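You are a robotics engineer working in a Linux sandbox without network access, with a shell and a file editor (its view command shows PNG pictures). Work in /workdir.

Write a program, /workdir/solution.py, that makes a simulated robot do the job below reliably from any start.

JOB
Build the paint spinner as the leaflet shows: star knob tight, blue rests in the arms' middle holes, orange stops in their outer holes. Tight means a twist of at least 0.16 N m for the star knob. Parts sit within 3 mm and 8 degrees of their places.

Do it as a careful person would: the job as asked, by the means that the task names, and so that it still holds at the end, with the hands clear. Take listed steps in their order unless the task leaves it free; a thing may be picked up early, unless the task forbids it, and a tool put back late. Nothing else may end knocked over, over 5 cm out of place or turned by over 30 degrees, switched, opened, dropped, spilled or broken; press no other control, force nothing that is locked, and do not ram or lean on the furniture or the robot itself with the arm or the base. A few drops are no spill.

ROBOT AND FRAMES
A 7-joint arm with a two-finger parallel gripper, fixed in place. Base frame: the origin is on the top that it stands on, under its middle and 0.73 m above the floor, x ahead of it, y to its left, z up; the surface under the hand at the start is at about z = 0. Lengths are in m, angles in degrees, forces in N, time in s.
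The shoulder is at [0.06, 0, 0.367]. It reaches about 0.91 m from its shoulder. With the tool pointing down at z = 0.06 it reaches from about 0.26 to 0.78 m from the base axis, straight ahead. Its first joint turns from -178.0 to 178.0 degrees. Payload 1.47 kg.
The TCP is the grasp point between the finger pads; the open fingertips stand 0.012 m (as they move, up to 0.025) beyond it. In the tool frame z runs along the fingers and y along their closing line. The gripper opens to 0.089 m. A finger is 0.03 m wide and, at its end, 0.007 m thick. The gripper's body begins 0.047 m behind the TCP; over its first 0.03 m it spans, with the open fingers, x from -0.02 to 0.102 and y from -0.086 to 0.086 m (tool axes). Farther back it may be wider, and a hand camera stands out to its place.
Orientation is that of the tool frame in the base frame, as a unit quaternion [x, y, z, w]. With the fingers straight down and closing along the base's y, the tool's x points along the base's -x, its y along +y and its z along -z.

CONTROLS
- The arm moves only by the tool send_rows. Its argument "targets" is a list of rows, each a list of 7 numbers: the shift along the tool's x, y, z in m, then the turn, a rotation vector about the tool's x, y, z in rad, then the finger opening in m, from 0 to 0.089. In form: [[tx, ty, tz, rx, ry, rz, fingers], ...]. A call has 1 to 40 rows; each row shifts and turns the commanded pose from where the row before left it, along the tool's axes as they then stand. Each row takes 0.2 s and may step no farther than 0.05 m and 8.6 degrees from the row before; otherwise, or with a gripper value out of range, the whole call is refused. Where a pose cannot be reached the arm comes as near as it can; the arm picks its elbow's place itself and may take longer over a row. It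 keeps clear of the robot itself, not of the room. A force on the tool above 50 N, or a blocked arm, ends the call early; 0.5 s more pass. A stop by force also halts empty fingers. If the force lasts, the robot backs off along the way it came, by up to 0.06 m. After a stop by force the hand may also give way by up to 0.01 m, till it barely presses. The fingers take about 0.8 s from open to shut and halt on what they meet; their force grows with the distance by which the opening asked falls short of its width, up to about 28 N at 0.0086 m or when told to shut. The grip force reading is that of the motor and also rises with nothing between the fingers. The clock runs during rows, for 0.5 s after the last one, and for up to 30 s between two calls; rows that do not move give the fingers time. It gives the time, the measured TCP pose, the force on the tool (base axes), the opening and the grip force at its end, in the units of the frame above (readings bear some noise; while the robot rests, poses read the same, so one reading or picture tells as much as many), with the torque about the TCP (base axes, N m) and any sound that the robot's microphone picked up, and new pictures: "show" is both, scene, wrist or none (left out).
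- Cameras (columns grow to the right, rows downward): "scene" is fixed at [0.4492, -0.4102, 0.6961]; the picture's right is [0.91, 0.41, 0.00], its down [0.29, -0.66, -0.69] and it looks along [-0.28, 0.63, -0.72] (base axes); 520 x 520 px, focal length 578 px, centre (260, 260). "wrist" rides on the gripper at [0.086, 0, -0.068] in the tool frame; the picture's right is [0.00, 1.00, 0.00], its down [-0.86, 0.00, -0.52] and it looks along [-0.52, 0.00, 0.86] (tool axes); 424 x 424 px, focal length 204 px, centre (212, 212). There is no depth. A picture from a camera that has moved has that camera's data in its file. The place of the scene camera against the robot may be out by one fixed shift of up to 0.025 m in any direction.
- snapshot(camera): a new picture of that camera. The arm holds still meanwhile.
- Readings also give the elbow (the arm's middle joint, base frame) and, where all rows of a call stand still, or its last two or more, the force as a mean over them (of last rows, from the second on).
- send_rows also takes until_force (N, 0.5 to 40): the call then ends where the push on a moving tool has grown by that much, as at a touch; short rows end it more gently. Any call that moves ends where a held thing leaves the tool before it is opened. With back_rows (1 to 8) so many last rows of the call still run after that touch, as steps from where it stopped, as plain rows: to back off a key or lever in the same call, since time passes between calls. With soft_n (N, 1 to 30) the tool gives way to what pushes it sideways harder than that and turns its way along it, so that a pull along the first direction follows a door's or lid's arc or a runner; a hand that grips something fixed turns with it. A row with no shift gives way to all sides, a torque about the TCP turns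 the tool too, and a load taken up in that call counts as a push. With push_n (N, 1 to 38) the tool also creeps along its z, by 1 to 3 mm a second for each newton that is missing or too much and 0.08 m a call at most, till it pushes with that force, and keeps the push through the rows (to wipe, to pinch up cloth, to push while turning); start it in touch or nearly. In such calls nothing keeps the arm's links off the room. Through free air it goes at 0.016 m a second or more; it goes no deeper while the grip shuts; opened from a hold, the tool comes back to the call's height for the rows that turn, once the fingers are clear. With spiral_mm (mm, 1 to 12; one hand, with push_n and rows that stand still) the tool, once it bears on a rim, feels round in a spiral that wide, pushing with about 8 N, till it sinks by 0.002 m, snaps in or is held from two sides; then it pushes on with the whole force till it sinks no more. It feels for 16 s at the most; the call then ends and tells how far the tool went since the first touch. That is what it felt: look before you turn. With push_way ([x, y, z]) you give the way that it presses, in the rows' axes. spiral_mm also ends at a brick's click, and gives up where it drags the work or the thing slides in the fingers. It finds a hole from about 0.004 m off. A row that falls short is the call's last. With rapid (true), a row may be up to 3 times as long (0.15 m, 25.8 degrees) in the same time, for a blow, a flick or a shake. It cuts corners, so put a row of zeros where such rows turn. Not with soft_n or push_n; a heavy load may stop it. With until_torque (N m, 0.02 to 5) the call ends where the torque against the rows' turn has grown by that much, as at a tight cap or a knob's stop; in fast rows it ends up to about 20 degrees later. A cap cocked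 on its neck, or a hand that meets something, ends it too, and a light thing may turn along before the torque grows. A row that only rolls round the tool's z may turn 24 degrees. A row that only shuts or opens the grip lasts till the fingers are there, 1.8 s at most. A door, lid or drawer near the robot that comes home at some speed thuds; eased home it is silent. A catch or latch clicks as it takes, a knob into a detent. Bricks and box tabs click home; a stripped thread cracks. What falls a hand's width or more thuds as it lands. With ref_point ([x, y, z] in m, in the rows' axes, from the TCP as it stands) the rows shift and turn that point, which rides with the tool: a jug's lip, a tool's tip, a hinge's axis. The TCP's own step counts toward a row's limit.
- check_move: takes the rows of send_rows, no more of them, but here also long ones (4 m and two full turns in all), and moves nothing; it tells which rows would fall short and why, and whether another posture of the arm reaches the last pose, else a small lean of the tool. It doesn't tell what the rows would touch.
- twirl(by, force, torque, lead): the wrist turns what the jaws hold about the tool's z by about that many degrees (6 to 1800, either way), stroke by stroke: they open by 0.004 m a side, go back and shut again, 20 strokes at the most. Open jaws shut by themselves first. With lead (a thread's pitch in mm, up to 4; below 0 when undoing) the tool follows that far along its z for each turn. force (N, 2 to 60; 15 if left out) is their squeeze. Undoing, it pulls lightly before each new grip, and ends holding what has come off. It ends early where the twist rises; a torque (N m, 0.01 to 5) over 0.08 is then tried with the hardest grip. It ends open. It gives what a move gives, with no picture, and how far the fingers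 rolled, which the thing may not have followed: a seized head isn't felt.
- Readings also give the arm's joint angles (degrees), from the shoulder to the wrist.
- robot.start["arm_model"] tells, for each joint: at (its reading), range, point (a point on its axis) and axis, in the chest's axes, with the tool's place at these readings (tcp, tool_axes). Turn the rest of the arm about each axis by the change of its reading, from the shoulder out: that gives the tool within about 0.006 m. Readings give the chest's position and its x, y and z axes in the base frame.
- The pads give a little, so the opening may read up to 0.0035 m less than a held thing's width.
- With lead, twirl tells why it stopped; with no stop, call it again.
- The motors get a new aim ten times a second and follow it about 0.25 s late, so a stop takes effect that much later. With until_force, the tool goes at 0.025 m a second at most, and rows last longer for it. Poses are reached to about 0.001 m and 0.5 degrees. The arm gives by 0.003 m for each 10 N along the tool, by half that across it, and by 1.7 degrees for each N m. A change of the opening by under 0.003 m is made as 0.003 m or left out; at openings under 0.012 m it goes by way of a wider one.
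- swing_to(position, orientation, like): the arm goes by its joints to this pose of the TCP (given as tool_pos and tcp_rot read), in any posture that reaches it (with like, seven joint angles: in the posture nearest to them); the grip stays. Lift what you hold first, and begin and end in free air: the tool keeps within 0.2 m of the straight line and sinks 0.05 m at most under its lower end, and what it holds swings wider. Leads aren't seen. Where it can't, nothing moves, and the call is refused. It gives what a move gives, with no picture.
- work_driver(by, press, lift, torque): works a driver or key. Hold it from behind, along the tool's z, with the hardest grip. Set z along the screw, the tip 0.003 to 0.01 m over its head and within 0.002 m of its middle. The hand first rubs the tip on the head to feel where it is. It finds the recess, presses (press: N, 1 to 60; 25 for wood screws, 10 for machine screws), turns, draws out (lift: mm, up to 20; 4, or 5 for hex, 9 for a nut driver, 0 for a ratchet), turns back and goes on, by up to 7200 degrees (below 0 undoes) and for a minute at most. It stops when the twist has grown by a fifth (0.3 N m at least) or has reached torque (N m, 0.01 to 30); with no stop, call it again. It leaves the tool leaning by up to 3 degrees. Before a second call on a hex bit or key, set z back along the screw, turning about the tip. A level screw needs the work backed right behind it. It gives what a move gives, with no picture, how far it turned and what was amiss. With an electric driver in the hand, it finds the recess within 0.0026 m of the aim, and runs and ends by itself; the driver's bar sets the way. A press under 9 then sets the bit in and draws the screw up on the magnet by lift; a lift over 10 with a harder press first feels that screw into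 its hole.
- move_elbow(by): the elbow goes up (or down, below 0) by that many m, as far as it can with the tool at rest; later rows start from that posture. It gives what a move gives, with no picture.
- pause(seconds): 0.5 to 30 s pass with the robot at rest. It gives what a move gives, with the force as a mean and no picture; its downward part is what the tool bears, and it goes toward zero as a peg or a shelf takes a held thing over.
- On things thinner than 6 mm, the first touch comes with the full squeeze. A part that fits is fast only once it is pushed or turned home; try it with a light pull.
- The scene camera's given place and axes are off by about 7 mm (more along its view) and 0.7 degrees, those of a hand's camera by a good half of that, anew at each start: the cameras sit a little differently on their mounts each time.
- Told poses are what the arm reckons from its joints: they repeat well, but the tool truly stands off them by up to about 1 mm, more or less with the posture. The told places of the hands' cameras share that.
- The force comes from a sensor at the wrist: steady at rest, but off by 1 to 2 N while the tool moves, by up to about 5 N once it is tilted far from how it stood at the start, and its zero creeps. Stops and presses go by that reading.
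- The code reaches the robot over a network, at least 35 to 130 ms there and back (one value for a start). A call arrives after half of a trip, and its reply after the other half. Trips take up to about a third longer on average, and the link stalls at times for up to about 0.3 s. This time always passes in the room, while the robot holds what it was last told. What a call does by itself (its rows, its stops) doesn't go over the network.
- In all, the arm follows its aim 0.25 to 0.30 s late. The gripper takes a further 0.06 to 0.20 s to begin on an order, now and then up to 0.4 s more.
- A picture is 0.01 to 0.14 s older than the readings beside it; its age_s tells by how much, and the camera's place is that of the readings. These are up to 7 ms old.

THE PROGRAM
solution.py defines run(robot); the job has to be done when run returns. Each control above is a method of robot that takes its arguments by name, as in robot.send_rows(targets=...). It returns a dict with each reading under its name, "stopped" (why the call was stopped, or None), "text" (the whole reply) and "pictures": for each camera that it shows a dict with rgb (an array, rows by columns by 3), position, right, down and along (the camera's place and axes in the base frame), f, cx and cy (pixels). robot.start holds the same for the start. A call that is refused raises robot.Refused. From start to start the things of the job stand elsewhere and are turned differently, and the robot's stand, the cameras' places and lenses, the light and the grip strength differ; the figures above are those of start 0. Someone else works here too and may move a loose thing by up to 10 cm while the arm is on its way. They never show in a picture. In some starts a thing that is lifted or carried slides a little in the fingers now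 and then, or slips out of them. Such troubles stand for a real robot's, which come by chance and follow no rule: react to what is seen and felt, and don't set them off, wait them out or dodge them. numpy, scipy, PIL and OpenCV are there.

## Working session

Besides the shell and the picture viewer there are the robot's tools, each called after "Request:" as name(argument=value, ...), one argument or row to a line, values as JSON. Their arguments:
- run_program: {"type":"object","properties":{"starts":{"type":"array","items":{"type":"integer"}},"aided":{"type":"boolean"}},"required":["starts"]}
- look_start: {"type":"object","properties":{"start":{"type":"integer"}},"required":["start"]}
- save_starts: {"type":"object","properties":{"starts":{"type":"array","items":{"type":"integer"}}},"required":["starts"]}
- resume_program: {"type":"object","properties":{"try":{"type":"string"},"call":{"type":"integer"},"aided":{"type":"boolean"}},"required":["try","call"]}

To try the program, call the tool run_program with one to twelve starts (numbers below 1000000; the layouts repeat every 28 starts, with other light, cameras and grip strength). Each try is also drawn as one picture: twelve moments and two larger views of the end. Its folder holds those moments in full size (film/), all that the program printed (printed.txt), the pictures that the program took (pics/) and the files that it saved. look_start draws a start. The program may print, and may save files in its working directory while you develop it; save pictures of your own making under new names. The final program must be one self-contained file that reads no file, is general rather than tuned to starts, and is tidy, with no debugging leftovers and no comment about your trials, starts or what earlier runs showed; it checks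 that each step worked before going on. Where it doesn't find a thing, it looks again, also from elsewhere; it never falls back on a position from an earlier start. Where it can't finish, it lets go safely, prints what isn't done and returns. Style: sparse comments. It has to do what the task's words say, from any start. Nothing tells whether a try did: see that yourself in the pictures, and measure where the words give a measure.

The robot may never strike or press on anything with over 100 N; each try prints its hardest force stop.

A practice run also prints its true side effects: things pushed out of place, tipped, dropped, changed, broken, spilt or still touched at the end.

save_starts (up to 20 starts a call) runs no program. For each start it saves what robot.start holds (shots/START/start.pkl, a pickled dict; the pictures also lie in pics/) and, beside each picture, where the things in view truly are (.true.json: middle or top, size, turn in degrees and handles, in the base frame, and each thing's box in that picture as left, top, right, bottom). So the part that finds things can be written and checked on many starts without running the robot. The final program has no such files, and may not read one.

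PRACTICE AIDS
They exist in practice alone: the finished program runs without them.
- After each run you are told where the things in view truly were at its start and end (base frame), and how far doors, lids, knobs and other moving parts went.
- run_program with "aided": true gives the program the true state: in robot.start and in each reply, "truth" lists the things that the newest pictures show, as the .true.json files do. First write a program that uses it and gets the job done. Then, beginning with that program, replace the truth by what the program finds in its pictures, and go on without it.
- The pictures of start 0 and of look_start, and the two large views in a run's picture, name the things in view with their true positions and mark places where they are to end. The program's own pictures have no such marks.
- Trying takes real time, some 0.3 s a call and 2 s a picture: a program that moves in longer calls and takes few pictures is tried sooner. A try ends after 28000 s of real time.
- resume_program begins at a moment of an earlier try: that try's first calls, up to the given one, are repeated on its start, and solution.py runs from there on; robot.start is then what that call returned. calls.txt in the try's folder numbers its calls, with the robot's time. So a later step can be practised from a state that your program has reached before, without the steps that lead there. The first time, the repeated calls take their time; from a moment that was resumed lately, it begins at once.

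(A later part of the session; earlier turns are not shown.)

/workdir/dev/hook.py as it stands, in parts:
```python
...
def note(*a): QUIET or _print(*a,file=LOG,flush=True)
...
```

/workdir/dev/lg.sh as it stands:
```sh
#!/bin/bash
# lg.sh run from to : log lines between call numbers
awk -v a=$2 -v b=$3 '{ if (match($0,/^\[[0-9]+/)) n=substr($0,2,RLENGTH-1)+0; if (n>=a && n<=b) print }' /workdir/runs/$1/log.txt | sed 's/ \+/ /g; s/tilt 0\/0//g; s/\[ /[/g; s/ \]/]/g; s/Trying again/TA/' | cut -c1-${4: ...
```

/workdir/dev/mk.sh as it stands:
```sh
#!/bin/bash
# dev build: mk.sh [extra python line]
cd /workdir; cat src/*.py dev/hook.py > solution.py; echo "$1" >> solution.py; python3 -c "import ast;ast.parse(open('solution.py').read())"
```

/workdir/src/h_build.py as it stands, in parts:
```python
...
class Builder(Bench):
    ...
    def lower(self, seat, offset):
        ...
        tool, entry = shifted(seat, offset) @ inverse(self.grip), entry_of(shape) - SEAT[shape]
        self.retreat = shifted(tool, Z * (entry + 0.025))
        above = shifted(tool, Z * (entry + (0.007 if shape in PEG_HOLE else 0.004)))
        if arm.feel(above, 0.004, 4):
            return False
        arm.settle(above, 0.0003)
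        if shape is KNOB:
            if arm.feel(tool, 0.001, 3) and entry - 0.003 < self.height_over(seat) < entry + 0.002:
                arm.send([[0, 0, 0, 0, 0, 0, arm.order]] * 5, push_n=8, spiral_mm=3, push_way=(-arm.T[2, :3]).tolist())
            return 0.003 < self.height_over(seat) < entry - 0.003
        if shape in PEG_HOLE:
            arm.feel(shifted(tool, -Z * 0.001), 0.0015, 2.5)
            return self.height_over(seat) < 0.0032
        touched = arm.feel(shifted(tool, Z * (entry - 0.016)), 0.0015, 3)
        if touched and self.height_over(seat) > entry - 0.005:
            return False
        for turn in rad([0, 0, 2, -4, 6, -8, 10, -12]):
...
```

Request:
resume_program(
  try="021_start23",
  call=199,
  aided=true,
)

```text
start 23: the program ran to its end; ended at 541 s after 113 calls; force stops 0; side effects: sp knob is still touched; picture: runs/022_start23/film.png
truly, at the start (base frame, m): spinner foot middle [0.226, 0.184, 0.043], turned -45.0 degrees; thrust bearing middle [0.107, 0.296, 0.013], turned 42.0 degrees; spinner hub middle [0.215, 0.427, 0.022], turned -27.0 degrees; spinner arm middle [0.014, 0.453, 0.013], turned -135.0 degrees; spinner arm middle [0.059, 0.373, 0.015], turned 45.0 degrees; blue canvas rest middle [0.261, -0.031, 0.017], turned -79.0 degrees; blue canvas rest middle [0.33, 0.018, 0.027], turned -45.0 degrees; blue canvas rest middle [0.461, 0.042, 0.025], turned 130.0 degrees; blue canvas rest middle [0.432, 0.102, 0.017], turned 155.0 degrees; orange canvas stop middle [0.331, -0.051, 0.034], turned -45.0 degrees; orange canvas stop middle [0.365, -0.017, 0.034], turned -45.0 degrees; orange canvas stop middle [0.399, 0.017, 0.034], turned -45.0 degrees; orange canvas stop middle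 [0.372, 0.12, 0.024], turned -168.0 degrees; star knob middle [0.163, 0.381, 0.02], turned -45.0 degrees; peg board middle [0.364, 0.018, 0.011], turned -45.0 degrees; red tea towel middle [0.56, -0.097, 0.019], its own corners [[0.561, -0.046, 0.001], [0.475, -0.085, 0.024], [0.479, -0.14, 0.003], [0.655, -0.185, 0.001]], 33% lying open
truly, at the end (base frame, m): spinner foot middle [0.297, 0.215, 0.043], turned -38.0 degrees; spinner hub middle [0.297, 0.215, 0.052], turned 170.0 degrees; spinner arm middle [0.297, 0.215, 0.065], turned 81.0 degrees; spinner arm middle [0.297, 0.215, 0.065], turned -10.0 degrees; blue canvas rest middle [0.261, -0.031, 0.017], turned -79.0 degrees; blue canvas rest middle [0.33, 0.018, 0.027], turned -45.0 degrees; blue canvas rest middle [0.461, 0.042, 0.025], turned 130.0 degrees; blue canvas rest middle [0.432, 0.102, 0.017], turned 155.0 degrees; orange canvas stop middle [0.331, -0.051, 0.034], turned -45.0 degrees; orange canvas stop middle [0.365, -0.017, 0.034], turned -45.0 degrees; orange canvas stop middle [0.399, 0.017, 0.034], turned -45.0 degrees; orange canvas stop middle [0.372, 0.12, 0.024], turned -168.0 degrees; star knob middle [0.297, 0.215, 0.093], turned -70.0 degrees; peg board middle [0.364, 0.018, 0.011], turned -45.0 degrees; spinner leaflet middle [0.458, 0.395, 0.133], turned -45.0 degrees; spinner parts board middle [0.067, 0.364, 0.004], turned -45.0 degrees
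END calls 312 pictures 60
```

```bash
cd /workdir; dev/lg.sh 022_start23 0 999 330; dev/lg.sh 021_start23 200 227
```

```text
[203 333s] identify star knob 2 0.53 err [0.5 -0.2 0.8]  true [163. 381. 20.]
[207 337s] confirm err [0.8 0. 0.8]  true [163. 381. 20.]
[212 345s] grasp star knob tool az 74 lean 0 side 0 grip [0.5 -0. 35.] pitch -0.0 w 0.0348
[218 353s] in hand 0.58 err [0.2 0.2 -0.] tilt 1/0 tool az 35 lean -0 side 0 grip [0.7 0.1 35.1] pitch -0.5 w 0.0348
[218 353s] spinner 1 True err [0.4 -0.2 0.4] |err [0.5 -0.1 0.4] tilt 179/0 yaw 89.9|err [0.6 -0.4 0.2]  yaw -0.2
[222 358s] in hand 0.56 err [0.9 -0.6 0.3] tilt 1/0 tool az 49 lean -0 side 0 grip [0.8 0.2 35.1] pitch -0.7 w 0.0348
[222 358s] spinner 1 True err [0.2 -0.4 0.7] |err [0.3 -0.3 0.5] tilt 180/0 yaw 90.0|err [0.4 -0.6 0.6]  yaw -0.1
[229 384s] lower True 7.0 [1.1, -4.4, 13.9] [1.2 0. 0.]
1, -0.0001, 1.0]]
 stop 237 send_rows stopped in row 5: it sank and bears again, or is h [0.0, 0.4, 0.2] [0.3087, 0.2245, 0.116]
[237 398s] lower True 7.2 [0.0, 0.4, 0.2] [0. -2. 0.]
0]];stopped in row 5: it sank and bears again, or is held from two sides; the commanded pose is now the measured one
[245 424s] lower False 12.3 [2.1, 1.1, 7.0] [2. 2. 0.]
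1, -0.0001, 1.0]]
[250 429s] in hand 0.57 err [0.4 0.1 0.3] tilt 1/2 tool az 49 lean -1 side -0 grip [0.3 0.2 34.6] pitch 0.3 w 0.0348
[250 429s] spinner 1 True err [2.1 1.6 1.] |err [0.8 -0.5 0.7] tilt 180/0 yaw 89.0|err [1.2 1.4 1.5]  yaw -0.0
 stop 257 send_rows stopped in row 5: it sank and bears again, or is h [0.5, 0.5, 0.1] [0.3052, 0.2209, 0.1155]
[257 445s] lower True 6.9 [0.5, 0.5, 0.1] [1.2 0. 0.]
0]];stopped in row 5: it sank and bears again, or is held from two sides; the commanded pose is now the measured one
 stop 265 send_rows stopped in row 5: it sank and bears again, or is h [0.7, 0.3, 0.6] [0.3033, 0.2198, 0.1154]
[265 460s] lower True 6.8 [0.7, 0.3, 0.6] [0. -2. 0.]
0]];stopped in row 5: it sank and bears again, or is held from two sides; the commanded pose is now the measured one
 stop 273 send_rows stopped in row 5: it sank and bears again, or is h [-0.2, -0.3, 1.0] [0.3117, 0.2292, 0.107]
[273 478s] lower False -1.6 [-0.2, -0.3, 1.0] [2. 2. 0.]
0]];stopped in row 5: it sank and bears again, or is held from two sides; the commanded pose is now the measured one
[278 484s] in hand 0.54 err [0.3 0.3 0.4] tilt 3/4 tool az 49 lean 0 side -0 grip [-0.4 0.3 33.8] pitch 3.5 w 0.0348
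[278 484s] spinner 1 False err [7.1 5.6 1.] |err [4.8 3.5 0.7] tilt 180/0 yaw -90.0|err [5.2 5.4 1.5]  yaw 1.0
[283 490s] spinner 2 False err [7.1 5.6 1.] |err [4.8 3.5 0.7] tilt 180/0 yaw -90.0|err [5.2 5.4 1.5]  yaw 1.0
[283 490s] spinner 1 True err [-0.7 0.3 0.5] |err [-0.8 -0.4 0.6] tilt 180/0 yaw 89.9|err [-0.7 -0.3 0.6]  yaw 0.2
[287 496s] spinner 2 True err [0. -0.3 0.8] |err [-0.5 -0.3 0.6] tilt 180/0 yaw -89.9|err [-0.4 -0.2 1.] tilt 1/0 yaw 0.3
[291 500s] in hand 0.57 err [0.7 -0.7 0.5] tilt 0/1 tool az 49 lean 3 side 0 grip [-0.1 0.2 33.7] pitch 3.8 w 0.0348
[291 500s] spinner 1 True err [0. -0.5 0.6] |err [-0.2 -0.7 0.4] tilt 180/0 yaw 90.0|err [-0.2 -0.7 0.5] tilt 1/0 yaw 0.3
 stop 298 send_rows stopped in row 5: it sank and bears again, or is h [1.0, 0.9, -0.1] [0.3, 0.2167, 0.1152]
[298 512s] lower True 8.0 [1.0, 0.9, -0.1] [0. -1.4 0.]
0]];stopped in row 5: it sank and bears again, or is held from two sides; the commanded pose is now the measured one
 stop 306 send_rows stopped in row 5: it sank and bears again, or is h [0.5, 0.0, 0.1] [0.2979, 0.2149, 0.1154]
[306 527s] lower True 8.2 [0.5, 0.0, 0.1] [-1.2 -3.4 0.]
0]];stopped in row 5: it sank and bears again, or is held from two sides; the commanded pose is now the measured one
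 stop 312 send_rows stopped in row 5: it sank and bears again, or is h [1.0, 0.6, -0.1] [0.2962, 0.2133, 0.1151]
[312 541s] lower True 7.9 [1.0, 0.6, -0.1] [0.8 0.6 0.]
0]];stopped in row 5: it sank and bears again, or is held from two sides; the commanded pose is now the measured one
>>> END calls 312 pictures 60
[203 333s] identify star knob 2 0.51 err [0.6 0.3 1.5]  true [163. 381. 20.]
[207 337s] confirm err [0.7 0.5 1.4]  true [163. 381. 20.]
[215 348s] grasp star knob tool az 75 lean -0 side -0 grip [-0.1 0. 34.9] pitch 0.0 w 0.0348
[221 355s] in hand 0.21 err [1. 0.1 1.8] tilt 2/0 tool az 35 lean 0 side -0 grip [0.1 -0.1 34.6] pitch 2.5 w 0.0348
[221 355s] spinner 1 True err [-0.1 -0.5 0.6] |err [-0. -0.5 0.7] tilt 180/0 yaw 90.0|err [0.1 -0.8 0.6]  yaw -0.1
[227 362s] lower True 13.9 [0.2, 0.7, 0.0] [0. -0. 0.]
 twirl [0.3097, 0.2244, 0.1199] 0.0517 fingers rolled: 720.0; strokes: 6
 twirl [0.3099, 0.2244, 0.1189] 0.0517 fingers rolled: 720.0; strokes: 6
 stop 230 twirl the force on the tool passed its limit at 50 N (th [-0.1, -0.1, -0.7] [0.3115, 0.2235, 0.1245]
 twirl [0.3115, 0.2235, 0.1245] 0.0 stops so far: 1, the hardest at 50 N; stopped: the force on the tool passed its limit at 50 N (the readings are from after the stop); 
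 stop 231 twirl the jaws are shut, and hold nothing [0.0, 0.2, -0.2] [0.3127, 0.2233, 0.1244]
 twirl [0.3127, 0.2233, 0.1244] 0.0 stops so far: 1, the hardest at 50 N; fingers rolled: 0.0; strokes: 0; stopped: the jaws are shut, and hold nothing
 stop 232 twirl the jaws are shut, and hold nothing [0.1, 0.1, -0.5] [0.3127, 0.2233, 0.1244]
 twirl [0.3127, 0.2233, 0.1244] 0.0 stops so far: 1, the hardest at 50 N; fingers rolled: 0.0; strokes: 0; stopped: the jaws are shut, and hold nothing
 stop 233 twirl the jaws are shut, and hold nothing [0.2, 0.2, -0.4] [0.3127, 0.2233, 0.1244]
 twirl [0.3127, 0.2233, 0.1244] 0.0 stops so far: 1, the hardest at 50 N; fingers rolled: 0.0; strokes: 0; stopped: the jaws are shut, and hold nothing
>>> TA: the star knob does not come tight
```

```bash
cd /workdir; sed -i 's/spiral_mm=3/spiral_mm=2/' src/h_build.py; cat >> dev/hook.py <<'EOF'
_seen=set(); _say=print
def print(*a,**k):
    if a and a[0] in _seen: return note('>>>',*a)
    _seen.add(a[0] if a else 0); _say(*a)
EOF
dev/mk.sh "STOP_AT=1000"
```

```text
(no output)
```

Request:
run_program(
  starts=[3,4,7,9,16,19,20,22],
  aided=true,
)

```text
start 3: the program ran to its end; ended at 848 s after 497 calls; force stops 0; side effects: none; picture: runs/023_start3/film.png
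truly, at the start (base frame, m): spinner foot middle [0.29, -0.43, 0.043], turned -90.0 degrees; thrust bearing middle [0.217, -0.221, 0.013], turned -94.0 degrees; spinner hub middle [0.297, -0.224, 0.024], turned -94.0 degrees; spinner arm middle [0.316, -0.102, 0.015], turned -4.0 degrees; spinner arm middle [0.312, -0.158, 0.015], turned -4.0 degrees; blue canvas rest middle [0.087, -0.602, 0.011], turned 84.0 degrees; blue canvas rest middle [0.25, -0.609, 0.027], turned -97.0 degrees; blue canvas rest middle [0.298, -0.615, 0.027], turned -97.0 degrees; blue canvas rest middle [0.346, -0.621, 0.027], turned -97.0 degrees; orange canvas stop middle [0.196, -0.653, 0.034], turned -97.0 degrees; orange canvas stop middle [0.244, -0.659, 0.034], turned -97.0 degrees; orange canvas stop middle [0.292, -0.665, 0.034], turned -97.0 degrees; orange canvas stop middle [0.408, -0.615, 0.008], turned -92.0 degrees; star knob middle [0.404, -0.268, 0.02], turned 59.0 degrees; spinner parts board middle [0.311, -0.17, 0.004], turned -94.0 degrees; peg board middle [0.271, -0.637, 0.011], turned -97.0 degrees
truly, at the end (base frame, m): spinner foot middle [0.29, -0.43, 0.043], turned -90.0 degrees; spinner hub middle [0.29, -0.43, 0.052], turned -90.0 degrees; spinner arm middle [0.29, -0.43, 0.065], turned -89.0 degrees; spinner arm middle [0.29, -0.43, 0.065], turned 1.0 degrees; blue canvas rest middle [0.291, -0.51, 0.077], turned -177.0 degrees; blue canvas rest middle [0.211, -0.431, 0.077], turned -23.0 degrees; blue canvas rest middle [0.37, -0.429, 0.077], turned -21.0 degrees; blue canvas rest middle [0.289, -0.35, 0.077], turned -120.0 degrees; orange canvas stop middle [0.289, -0.32, 0.084], turned -124.0 degrees; orange canvas stop middle [0.181, -0.431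, 0.084], turned -27.0 degrees; orange canvas stop middle [0.4, -0.429, 0.084], turned -33.0 degrees; orange canvas stop middle [0.291, -0.54, 0.084], turned -32.0 degrees; star knob middle [0.29, -0.43, 0.085], turned 34.0 degrees; peg board middle [0.271, -0.637, 0.011], turned -97.0 degrees; spinner leaflet middle [0.581, -0.348, 0.133], turned -87.0 degrees; spinner parts board middle [0.311, -0.17, 0.004], turned -94.0 degrees
The paint spinner is built.
END calls 497 pictures 97

start 4: the program ran to its end; ended at 975 s after 551 calls; force stops 0; side effects: none; picture: runs/023_start4/film.png
truly, at the start (base frame, m): spinner foot middle [0.226, 0.184, 0.043], turned -45.0 degrees; thrust bearing middle [0.045, 0.26, 0.013], turned -45.0 degrees; spinner hub middle [0.129, 0.335, 0.024], turned 7.0 degrees; spinner arm middle [0.019, 0.412, 0.015], turned 45.0 degrees; spinner arm middle [0.059, 0.373, 0.015], turned 45.0 degrees; blue canvas rest middle [0.339, -0.098, 0.017], turned 175.0 degrees; blue canvas rest middle [0.387, -0.05, 0.017], turned 50.0 degrees; blue canvas rest middle [0.462, 0.029, 0.012], turned -126.0 degrees; blue canvas rest middle [0.397, 0.086, 0.027], turned -45.0 degrees; orange canvas stop middle [0.331, -0.051, 0.034], turned -45.0 degrees; orange canvas stop middle [0.365, -0.017, 0.034], turned -45.0 degrees; orange canvas stop middle [0.399, 0.017, 0.034], turned -45.0 degrees; orange canvas stop middle [0.417, 0.117, 0.024], turned -60.0 degrees; star knob middle [0.195, 0.399, 0.02], turned -170.0 degrees; spinner leaflet middle [0.46, 0.377, 0.133], turned -46.0 degrees; peg board middle [0.364, 0.018, 0.011], turned -45.0 degrees
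truly, at the end (base frame, m): spinner foot middle [0.248, 0.219, 0.043], turned -47.0 degrees; spinner hub middle [0.249, 0.22, 0.052], turned -25.0 degrees; spinner arm middle [0.249, 0.219, 0.065], turned 64.0 degrees; spinner arm middle [0.249, 0.22, 0.065], turned -25.0 degrees; blue canvas rest middle [0.176, 0.254, 0.077], turned 17.0 degrees; blue canvas rest middle [0.284, 0.291, 0.077], turned 156.0 degrees; blue canvas rest middle [0.321, 0.185, 0.077], turned 0.0 degrees; blue canvas rest middle [0.214, 0.148, 0.077], turned -70.0 degrees; orange canvas stop middle [0.297, 0.318, 0.084], turned 23.0 degrees; orange canvas stop middle [0.348, 0.173, 0.084], turned -69.0 degrees; orange canvas stop middle [0.149, 0.266, 0.084], turned 108.0 degrees; orange canvas stop middle [0.2, 0.121, 0.084], turned -20.0 degrees; star knob middle [0.248, 0.219, 0.085], turned 171.0 degrees; spinner leaflet middle [0.46, 0.377, 0.133], turned -46.0 degrees; peg board middle [0.364, 0.018, 0.011], turned -45.0 degrees; spinner parts board middle [0.067, 0.364, 0.004], turned -45.0 degrees
The paint spinner is built.
END calls 551 pictures 109

start 7: the program ran to its end; ended at 874 s after 494 calls; force stops 0; side effects: none; picture: runs/023_start7/film.png
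truly, at the start (base frame, m): spinner foot middle [0.29, 0.02, 0.043], turned -90.0 degrees; thrust bearing middle [0.215, 0.202, 0.013], turned -90.0 degrees; spinner hub middle [0.295, 0.205, 0.024], turned -90.0 degrees; spinner arm middle [0.305, 0.328, 0.015], turned 0.0 degrees; spinner arm middle [0.305, 0.272, 0.015], turned 0.0 degrees; blue canvas rest middle [0.156, -0.177, 0.011], turned 70.0 degrees; blue canvas rest middle [0.244, -0.17, 0.027], turned -89.0 degrees; blue canvas rest middle [0.292, -0.169, 0.027], turned -89.0 degrees; blue canvas rest middle [0.351, -0.14, 0.025], turned 48.0 degrees; orange canvas stop middle [0.197, -0.221, 0.034], turned -89.0 degrees; orange canvas stop middle [0.245, -0.22, 0.034], turned -89.0 degrees; orange canvas stop middle [0.293, -0.219, 0.034], turned -89.0 degrees; orange canvas stop middle [0.341, -0.218, 0.034], turned -89.0 degrees; star knob middle [0.443, 0.193, 0.02], turned -111.0 degrees; spinner leaflet middle [0.609, -0.008, 0.133], turned -89.0 degrees; peg board middle [0.268, -0.195, 0.011], turned -89.0 degrees
truly, at the end (base frame, m): spinner foot middle [0.29, 0.02, 0.043], turned -90.0 degrees; spinner hub middle [0.29, 0.02, 0.052], turned -129.0 degrees; spinner arm middle [0.29, 0.02, 0.065], turned 140.0 degrees; spinner arm middle [0.29, 0.02, 0.065], turned -129.0 degrees; blue canvas rest middle [0.352, -0.03, 0.077], turned 120.0 degrees; blue canvas rest middle [0.24, -0.042, 0.077], turned -7.0 degrees; blue canvas rest middle [0.34, 0.082, 0.077], turned 8.0 degrees; blue canvas rest middle [0.228, 0.071, 0.077], turned -4.0 degrees; orange canvas stop middle [0.375, -0.05, 0.084], turned -84.0 degrees; orange canvas stop middle [0.359, 0.106, 0.084], turned 9.0 degrees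; orange canvas stop middle [0.205, 0.09, 0.084], turned 8.0 degrees; orange canvas stop middle [0.221, -0.066, 0.084], turned -36.0 degrees; star knob middle [0.29, 0.02, 0.085], turned -141.0 degrees; spinner leaflet middle [0.609, -0.008, 0.133], turned -89.0 degrees; peg board middle [0.268, -0.194, 0.011], turned -89.0 degrees; spinner parts board middle [0.305, 0.26, 0.004], turned -90.0 degrees
The paint spinner is built.
END calls 494 pictures 96

start 9: the program ran to its end; ended at 589 s after 327 calls; force stops 0; side effects: none; picture: runs/023_start9/film.png
truly, at the start (base frame, m): spinner foot middle [0.226, 0.184, 0.043], turned -45.0 degrees; thrust bearing middle [0.136, 0.351, 0.013], turned 7.0 degrees; spinner hub middle [0.093, 0.303, 0.024], turned -43.0 degrees; spinner arm middle [0.004, 0.436, 0.014], turned -129.0 degrees; spinner arm middle [0.051, 0.356, 0.015], turned 47.0 degrees; blue canvas rest middle [0.278, -0.059, 0.017], turned 1.0 degrees; blue canvas rest middle [0.325, 0.025, 0.027], turned -49.0 degrees; blue canvas rest middle [0.361, 0.057, 0.027], turned -49.0 degrees; blue canvas rest middle [0.397, 0.088, 0.027], turned -49.0 degrees; orange canvas stop middle [0.321, -0.044, 0.034], turned -49.0 degrees; orange canvas stop middle [0.357, -0.012, 0.034], turned -49.0 degrees; orange canvas stop middle [0.394, 0.019, 0.034], turned -49.0 degrees; orange canvas stop middle [0.44, 0.078, 0.032], turned -129.0 degrees; star knob middle [0.184, 0.398, 0.02], turned -133.0 degrees; spinner leaflet middle [0.408, 0.409, 0.133], turned -52.0 degrees; peg board middle [0.359, 0.022, 0.011], turned -49.0 degrees
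truly, at the end (base frame, m): spinner foot middle [0.255, 0.213, 0.043], turned -45.0 degrees; spinner hub middle [0.255, 0.213, 0.052], turned -120.0 degrees; spinner arm middle [0.255, 0.213, 0.069], turned 150.0 degrees; spinner arm middle [0.051, 0.356, 0.015], turned 47.0 degrees; blue canvas rest middle [0.278, -0.059, 0.017], turned 1.0 degrees; blue canvas rest middle [0.325, 0.025, 0.027], turned -49.0 degrees; blue canvas rest middle [0.361, 0.057, 0.027], turned -49.0 degrees; blue canvas rest middle [0.397, 0.088, 0.027], turned -49.0 degrees; orange canvas stop middle [0.321, -0.044, 0.034], turned -49.0 degrees; orange canvas stop middle [0.357, -0.012, 0.034], turned -49.0 degrees; orange canvas stop middle [0.394, 0.019, 0.034], turned -49.0 degrees; star knob middle [0.184, 0.398, 0.02], turned -133.0 degrees; spinner parts board middle [0.06, 0.348, 0.004], turned -43.0 degrees; yellow t-shirt middle [-0.054, 0.575, 0.031], its own corners (two of the hem, then the upper outer ends) [[-0.084, 0.589, 0.009], [-0.071, 0.566, 0.001], [-0.073, 0.472, 0.001], [-0.002, 0.664, 0.002]], the middle of its top edge [-0.011, 0.556, 0.002], 21% lying open; spinner leaflet middle [0.408, 0.409, 0.133], turned -52.0 degrees
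Trying again: the arm stopped on its way: the held thing left the tool; the commanded pose is now the measured one
Trying again: this arm lies the other way up
Not mounted: 2 arm, 1 star knob, 4 blue rest, 4 orange stop.
END calls 327 pictures 121

start 16: the program ran to its end; ended at 1450 s after 637 calls; force stops 0; side effects: none; picture: runs/023_start16/film.png
truly, at the start (base frame, m): spinner foot middle [0.33, 0.29, 0.043], turned 0.0 degrees; thrust bearing middle [0.125, 0.445, 0.013], turned -93.0 degrees; spinner hub middle [0.19, 0.329, 0.022], turned -147.0 degrees; spinner arm middle [0.019, 0.324, 0.015], turned 87.0 degrees; spinner arm middle [0.074, 0.321, 0.015], turned 87.0 degrees; blue canvas rest middle [0.611, 0.189, 0.017], turned -15.0 degrees; blue canvas rest middle [0.52, 0.246, 0.027], turned 0.0 degrees; blue canvas rest middle [0.52, 0.294, 0.027], turned 0.0 degrees; blue canvas rest middle [0.48, 0.36, 0.017], turned 52.0 degrees; orange canvas stop middle [0.57, 0.198, 0.034], turned 0.0 degrees; orange canvas stop middle [0.57, 0.246, 0.034], turned 0.0 degrees; orange canvas stop middle [0.57, 0.294, 0.034], turned 0.0 degrees; orange canvas stop middle [0.57, 0.342, 0.034], turned 0.0 degrees; star knob middle [0.246, 0.421, 0.012], turned 176.0 degrees; spinner parts board middle [0.086, 0.32, 0.004], turned -3.0 degrees; spinner leaflet middle [0.427, 0.599, 0.133], turned 2.0 degrees
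truly, at the end (base frame, m): spinner foot middle [0.33, 0.289, 0.043], turned 0.0 degrees; spinner hub middle [0.33, 0.29, 0.052], turned -91.0 degrees; spinner arm middle [0.33, 0.289, 0.065], turned 89.0 degrees; spinner arm middle [0.33, 0.29, 0.065], turned -1.0 degrees; blue canvas rest middle [0.332, 0.369, 0.077], turned 85.0 degrees; blue canvas rest middle [0.41, 0.288, 0.077], turned -36.0 degrees; blue canvas rest middle [0.329, 0.21, 0.077], turned 60.0 degrees; blue canvas rest middle [0.25, 0.291, 0.077], turned 25.0 degrees; orange canvas stop middle [0.44, 0.288, 0.084], turned -57.0 degrees; orange canvas stop middle [0.328, 0.179, 0.084], turned 41.0 degrees; orange canvas stop middle [0.22, 0.291, 0.084], turned -34.0 degrees; orange canvas stop middle [0.332, 0.399, 0.084], turned 50.0 degrees; star knob middle [0.33, 0.289, 0.085], turned -163.0 degrees; spinner parts board middle [0.086, 0.32, 0.004], turned -3.0 degrees; peg board middle [0.545, 0.27, 0.011], turned 0.0 degrees; spinner leaflet middle [0.427, 0.599, 0.133], turned 2.0 degrees
Trying again: the arm fell short: None
Trying again: the star knob is not where it was
The paint spinner is built.
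END calls 637 pictures 128

start 19: the program ran to its end; ended at 892 s after 542 calls; force stops 0; side effects: none; picture: runs/023_start19/film.png
truly, at the start (base frame, m): spinner foot middle [0.226, 0.184, 0.043], turned -45.0 degrees; thrust bearing middle [0.043, 0.251, 0.013], turned -41.0 degrees; spinner hub middle [0.16, 0.363, 0.024], turned -21.0 degrees; spinner arm middle [0.007, 0.402, 0.015], turned 49.0 degrees; spinner arm middle [0.049, 0.365, 0.015], turned 49.0 degrees; blue canvas rest middle [0.285, 0.008, 0.027], turned -53.0 degrees; blue canvas rest middle [0.323, 0.037, 0.027], turned -53.0 degrees; blue canvas rest middle [0.361, 0.066, 0.027], turned -53.0 degrees; blue canvas rest middle [0.399, 0.096, 0.027], turned -53.0 degrees; orange canvas stop middle [0.315, -0.032, 0.034], turned -53.0 degrees; orange canvas stop middle [0.353, -0.002, 0.034], turned -53.0 degrees; orange canvas stop middle [0.391, 0.027, 0.034], turned -53.0 degrees; orange canvas stop middle [0.429, 0.056, 0.034], turned -53.0 degrees; star knob middle [0.228, 0.41, 0.015], turned 130.0 degrees; spinner parts board middle [0.058, 0.357, 0.004], turned -41.0 degrees; spinner leaflet middle [0.494, 0.312, 0.133], turned -50.0 degrees
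truly, at the end (base frame, m): spinner foot middle [0.258, 0.215, 0.043], turned -46.0 degrees; spinner hub middle [0.258, 0.215, 0.052], turned -30.0 degrees; spinner arm middle [0.258, 0.215, 0.065], turned 60.0 degrees; spinner arm middle [0.258, 0.215, 0.065], turned -30.0 degrees; blue canvas rest middle [0.297, 0.285, 0.077], turned 23.0 degrees; blue canvas rest middle [0.328, 0.176, 0.077], turned -61.0 degrees; blue canvas rest middle [0.219, 0.146, 0.077], turned 34.0 degrees; blue canvas rest middle [0.189, 0.254, 0.077], turned 104.0 degrees; orange canvas stop middle [0.312, 0.311, 0.084], turned 7.0 degrees; orange canvas stop middle [0.354, 0.161, 0.084], turned -83.0 degrees; orange canvas stop middle [0.204, 0.12, 0.084], turned 8.0 degrees; orange canvas stop middle [0.163, 0.269, 0.084], turned 85.0 degrees; star knob middle [0.258, 0.215, 0.085], turned -102.0 degrees; peg board middle [0.358, 0.032, 0.011], turned -53.0 degrees; spinner leaflet middle [0.494, 0.312, 0.133], turned -50.0 degrees; red tea towel middle [0.56, -0.097, 0.019], its own corners [[0.561, -0.046, 0.001], [0.475, -0.085, 0.024], [0.479, -0.14, 0.003], [0.655, -0.185, 0.001]], 33% lying open
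The paint spinner is built.
END calls 542 pictures 105

start 20: the program ran to its end; ended at 1041 s after 611 calls; force stops 0; side effects: none; picture: runs/023_start20/film.png
truly, at the start (base frame, m): spinner foot middle [0.29, -0.43, 0.043], turned -90.0 degrees; thrust bearing middle [0.192, -0.221, 0.013], turned -91.0 degrees; spinner hub middle [0.289, -0.224, 0.024], turned 163.0 degrees; spinner arm middle [0.284, -0.096, 0.015], turned -1.0 degrees; spinner arm middle [0.283, -0.152, 0.015], turned -1.0 degrees; blue canvas rest middle [0.175, -0.581, 0.011], turned -162.0 degrees; blue canvas rest middle [0.246, -0.62, 0.027], turned -90.0 degrees; blue canvas rest middle [0.304, -0.713, 0.017], turned 112.0 degrees; blue canvas rest middle [0.378, -0.702, 0.017], turned -66.0 degrees; orange canvas stop middle [0.198, -0.67, 0.034], turned -90.0 degrees; orange canvas stop middle [0.246, -0.67, 0.034], turned -90.0 degrees; orange canvas stop middle [0.294, -0.67, 0.034], turned -90.0 degrees; orange canvas stop middle [0.378, -0.659, 0.024], turned -157.0 degrees; star knob middle [0.377, -0.299, 0.012], turned -108.0 degrees; spinner parts board middle [0.283, -0.164, 0.004], turned -91.0 degrees
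truly, at the end (base frame, m): spinner foot middle [0.272, -0.406, 0.043], turned -91.0 degrees; spinner hub middle [0.272, -0.406, 0.052], turned 121.0 degrees; spinner arm middle [0.272, -0.406, 0.065], turned -60.0 degrees; spinner arm middle [0.272, -0.406, 0.065], turned 30.0 degrees; blue canvas rest middle [0.204, -0.446, 0.077], turned 77.0 degrees; blue canvas rest middle [0.232, -0.337, 0.077], turned -73.0 degrees; blue canvas rest middle [0.341, -0.366, 0.077], turned -148.0 degrees; blue canvas rest middle [0.312, -0.475, 0.077], turned -58.0 degrees; orange canvas stop middle [0.217, -0.311, 0.084], turned -104.0 degrees; orange canvas stop middle [0.177, -0.461, 0.084], turned -123.0 degrees; orange canvas stop middle [0.367, -0.35, 0.084], turned -25.0 degrees; orange canvas stop middle [0.328, -0.5, 0.084], turned 154.0 degrees; star knob middle [0.272, -0.406, 0.085], turned 123.0 degrees; peg board middle [0.27, -0.645, 0.011], turned -90.0 degrees; spinner leaflet middle [0.576, -0.431, 0.133], turned -98.0 degrees; spinner parts board middle [0.283, -0.164, 0.004], turned -91.0 degrees
Trying again: the blue rest is not where it was
Trying again: the arm fell short: None
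The paint spinner is built.
END calls 611 pictures 135

start 22: the program ran to its end; ended at 846 s after 507 calls; force stops 0; side effects: none; picture: runs/023_start22/film.png
truly, at the start (base frame, m): spinner foot middle [0.226, 0.184, 0.043], turned -45.0 degrees; spinner hub middle [0.098, 0.307, 0.024], turned -21.0 degrees; spinner arm middle [-0.001, 0.403, 0.015], turned 42.0 degrees; spinner arm middle [0.037, 0.361, 0.015], turned 42.0 degrees; blue canvas rest middle [0.252, 0.0, 0.017], turned 43.0 degrees; blue canvas rest middle [0.395, -0.046, 0.017], turned 145.0 degrees; blue canvas rest middle [0.363, 0.052, 0.027], turned -45.0 degrees; blue canvas rest middle [0.403, 0.143, 0.017], turned -46.0 degrees; orange canvas stop middle [0.304, -0.086, 0.01], turned -57.0 degrees; orange canvas stop middle [0.365, -0.017, 0.034], turned -45.0 degrees; orange canvas stop middle [0.399, 0.017, 0.034], turned -45.0 degrees; orange canvas stop middle [0.433, 0.051, 0.034], turned -45.0 degrees; star knob middle [0.183, 0.369, 0.02], turned -51.0 degrees; spinner leaflet middle [0.349, 0.449, 0.133], turned -42.0 degrees; peg board middle [0.364, 0.018, 0.011], turned -45.0 degrees
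truly, at the end (base frame, m): spinner foot middle [0.242, 0.213, 0.043], turned -45.0 degrees; spinner hub middle [0.242, 0.213, 0.052], turned -29.0 degrees; spinner arm middle [0.242, 0.213, 0.065], turned 61.0 degrees; spinner arm middle [0.241, 0.213, 0.065], turned -29.0 degrees; blue canvas rest middle [0.311, 0.174, 0.077], turned 45.0 degrees; blue canvas rest middle [0.28, 0.283, 0.077], turned -97.0 degrees; blue canvas rest middle [0.171, 0.251, 0.077], turned -44.0 degrees; blue canvas rest middle [0.204, 0.143, 0.077], turned 0.0 degrees; orange canvas stop middle [0.295, 0.309, 0.084], turned 122.0 degrees; orange canvas stop middle [0.338, 0.16, 0.084], turned -73.0 degrees; orange canvas stop middle [0.145, 0.266, 0.084], turned 109.0 degrees; orange canvas stop middle [0.189, 0.117, 0.084], turned 15.0 degrees; star knob middle [0.242, 0.213, 0.085], turned -84.0 degrees; spinner leaflet middle [0.349, 0.449, 0.133], turned -42.0 degrees; peg board middle [0.364, 0.018, 0.011], turned -45.0 degrees; spinner parts board middle [0.045, 0.352, 0.004], turned -48.0 degrees
The paint spinner is built.
END calls 507 pictures 97
```

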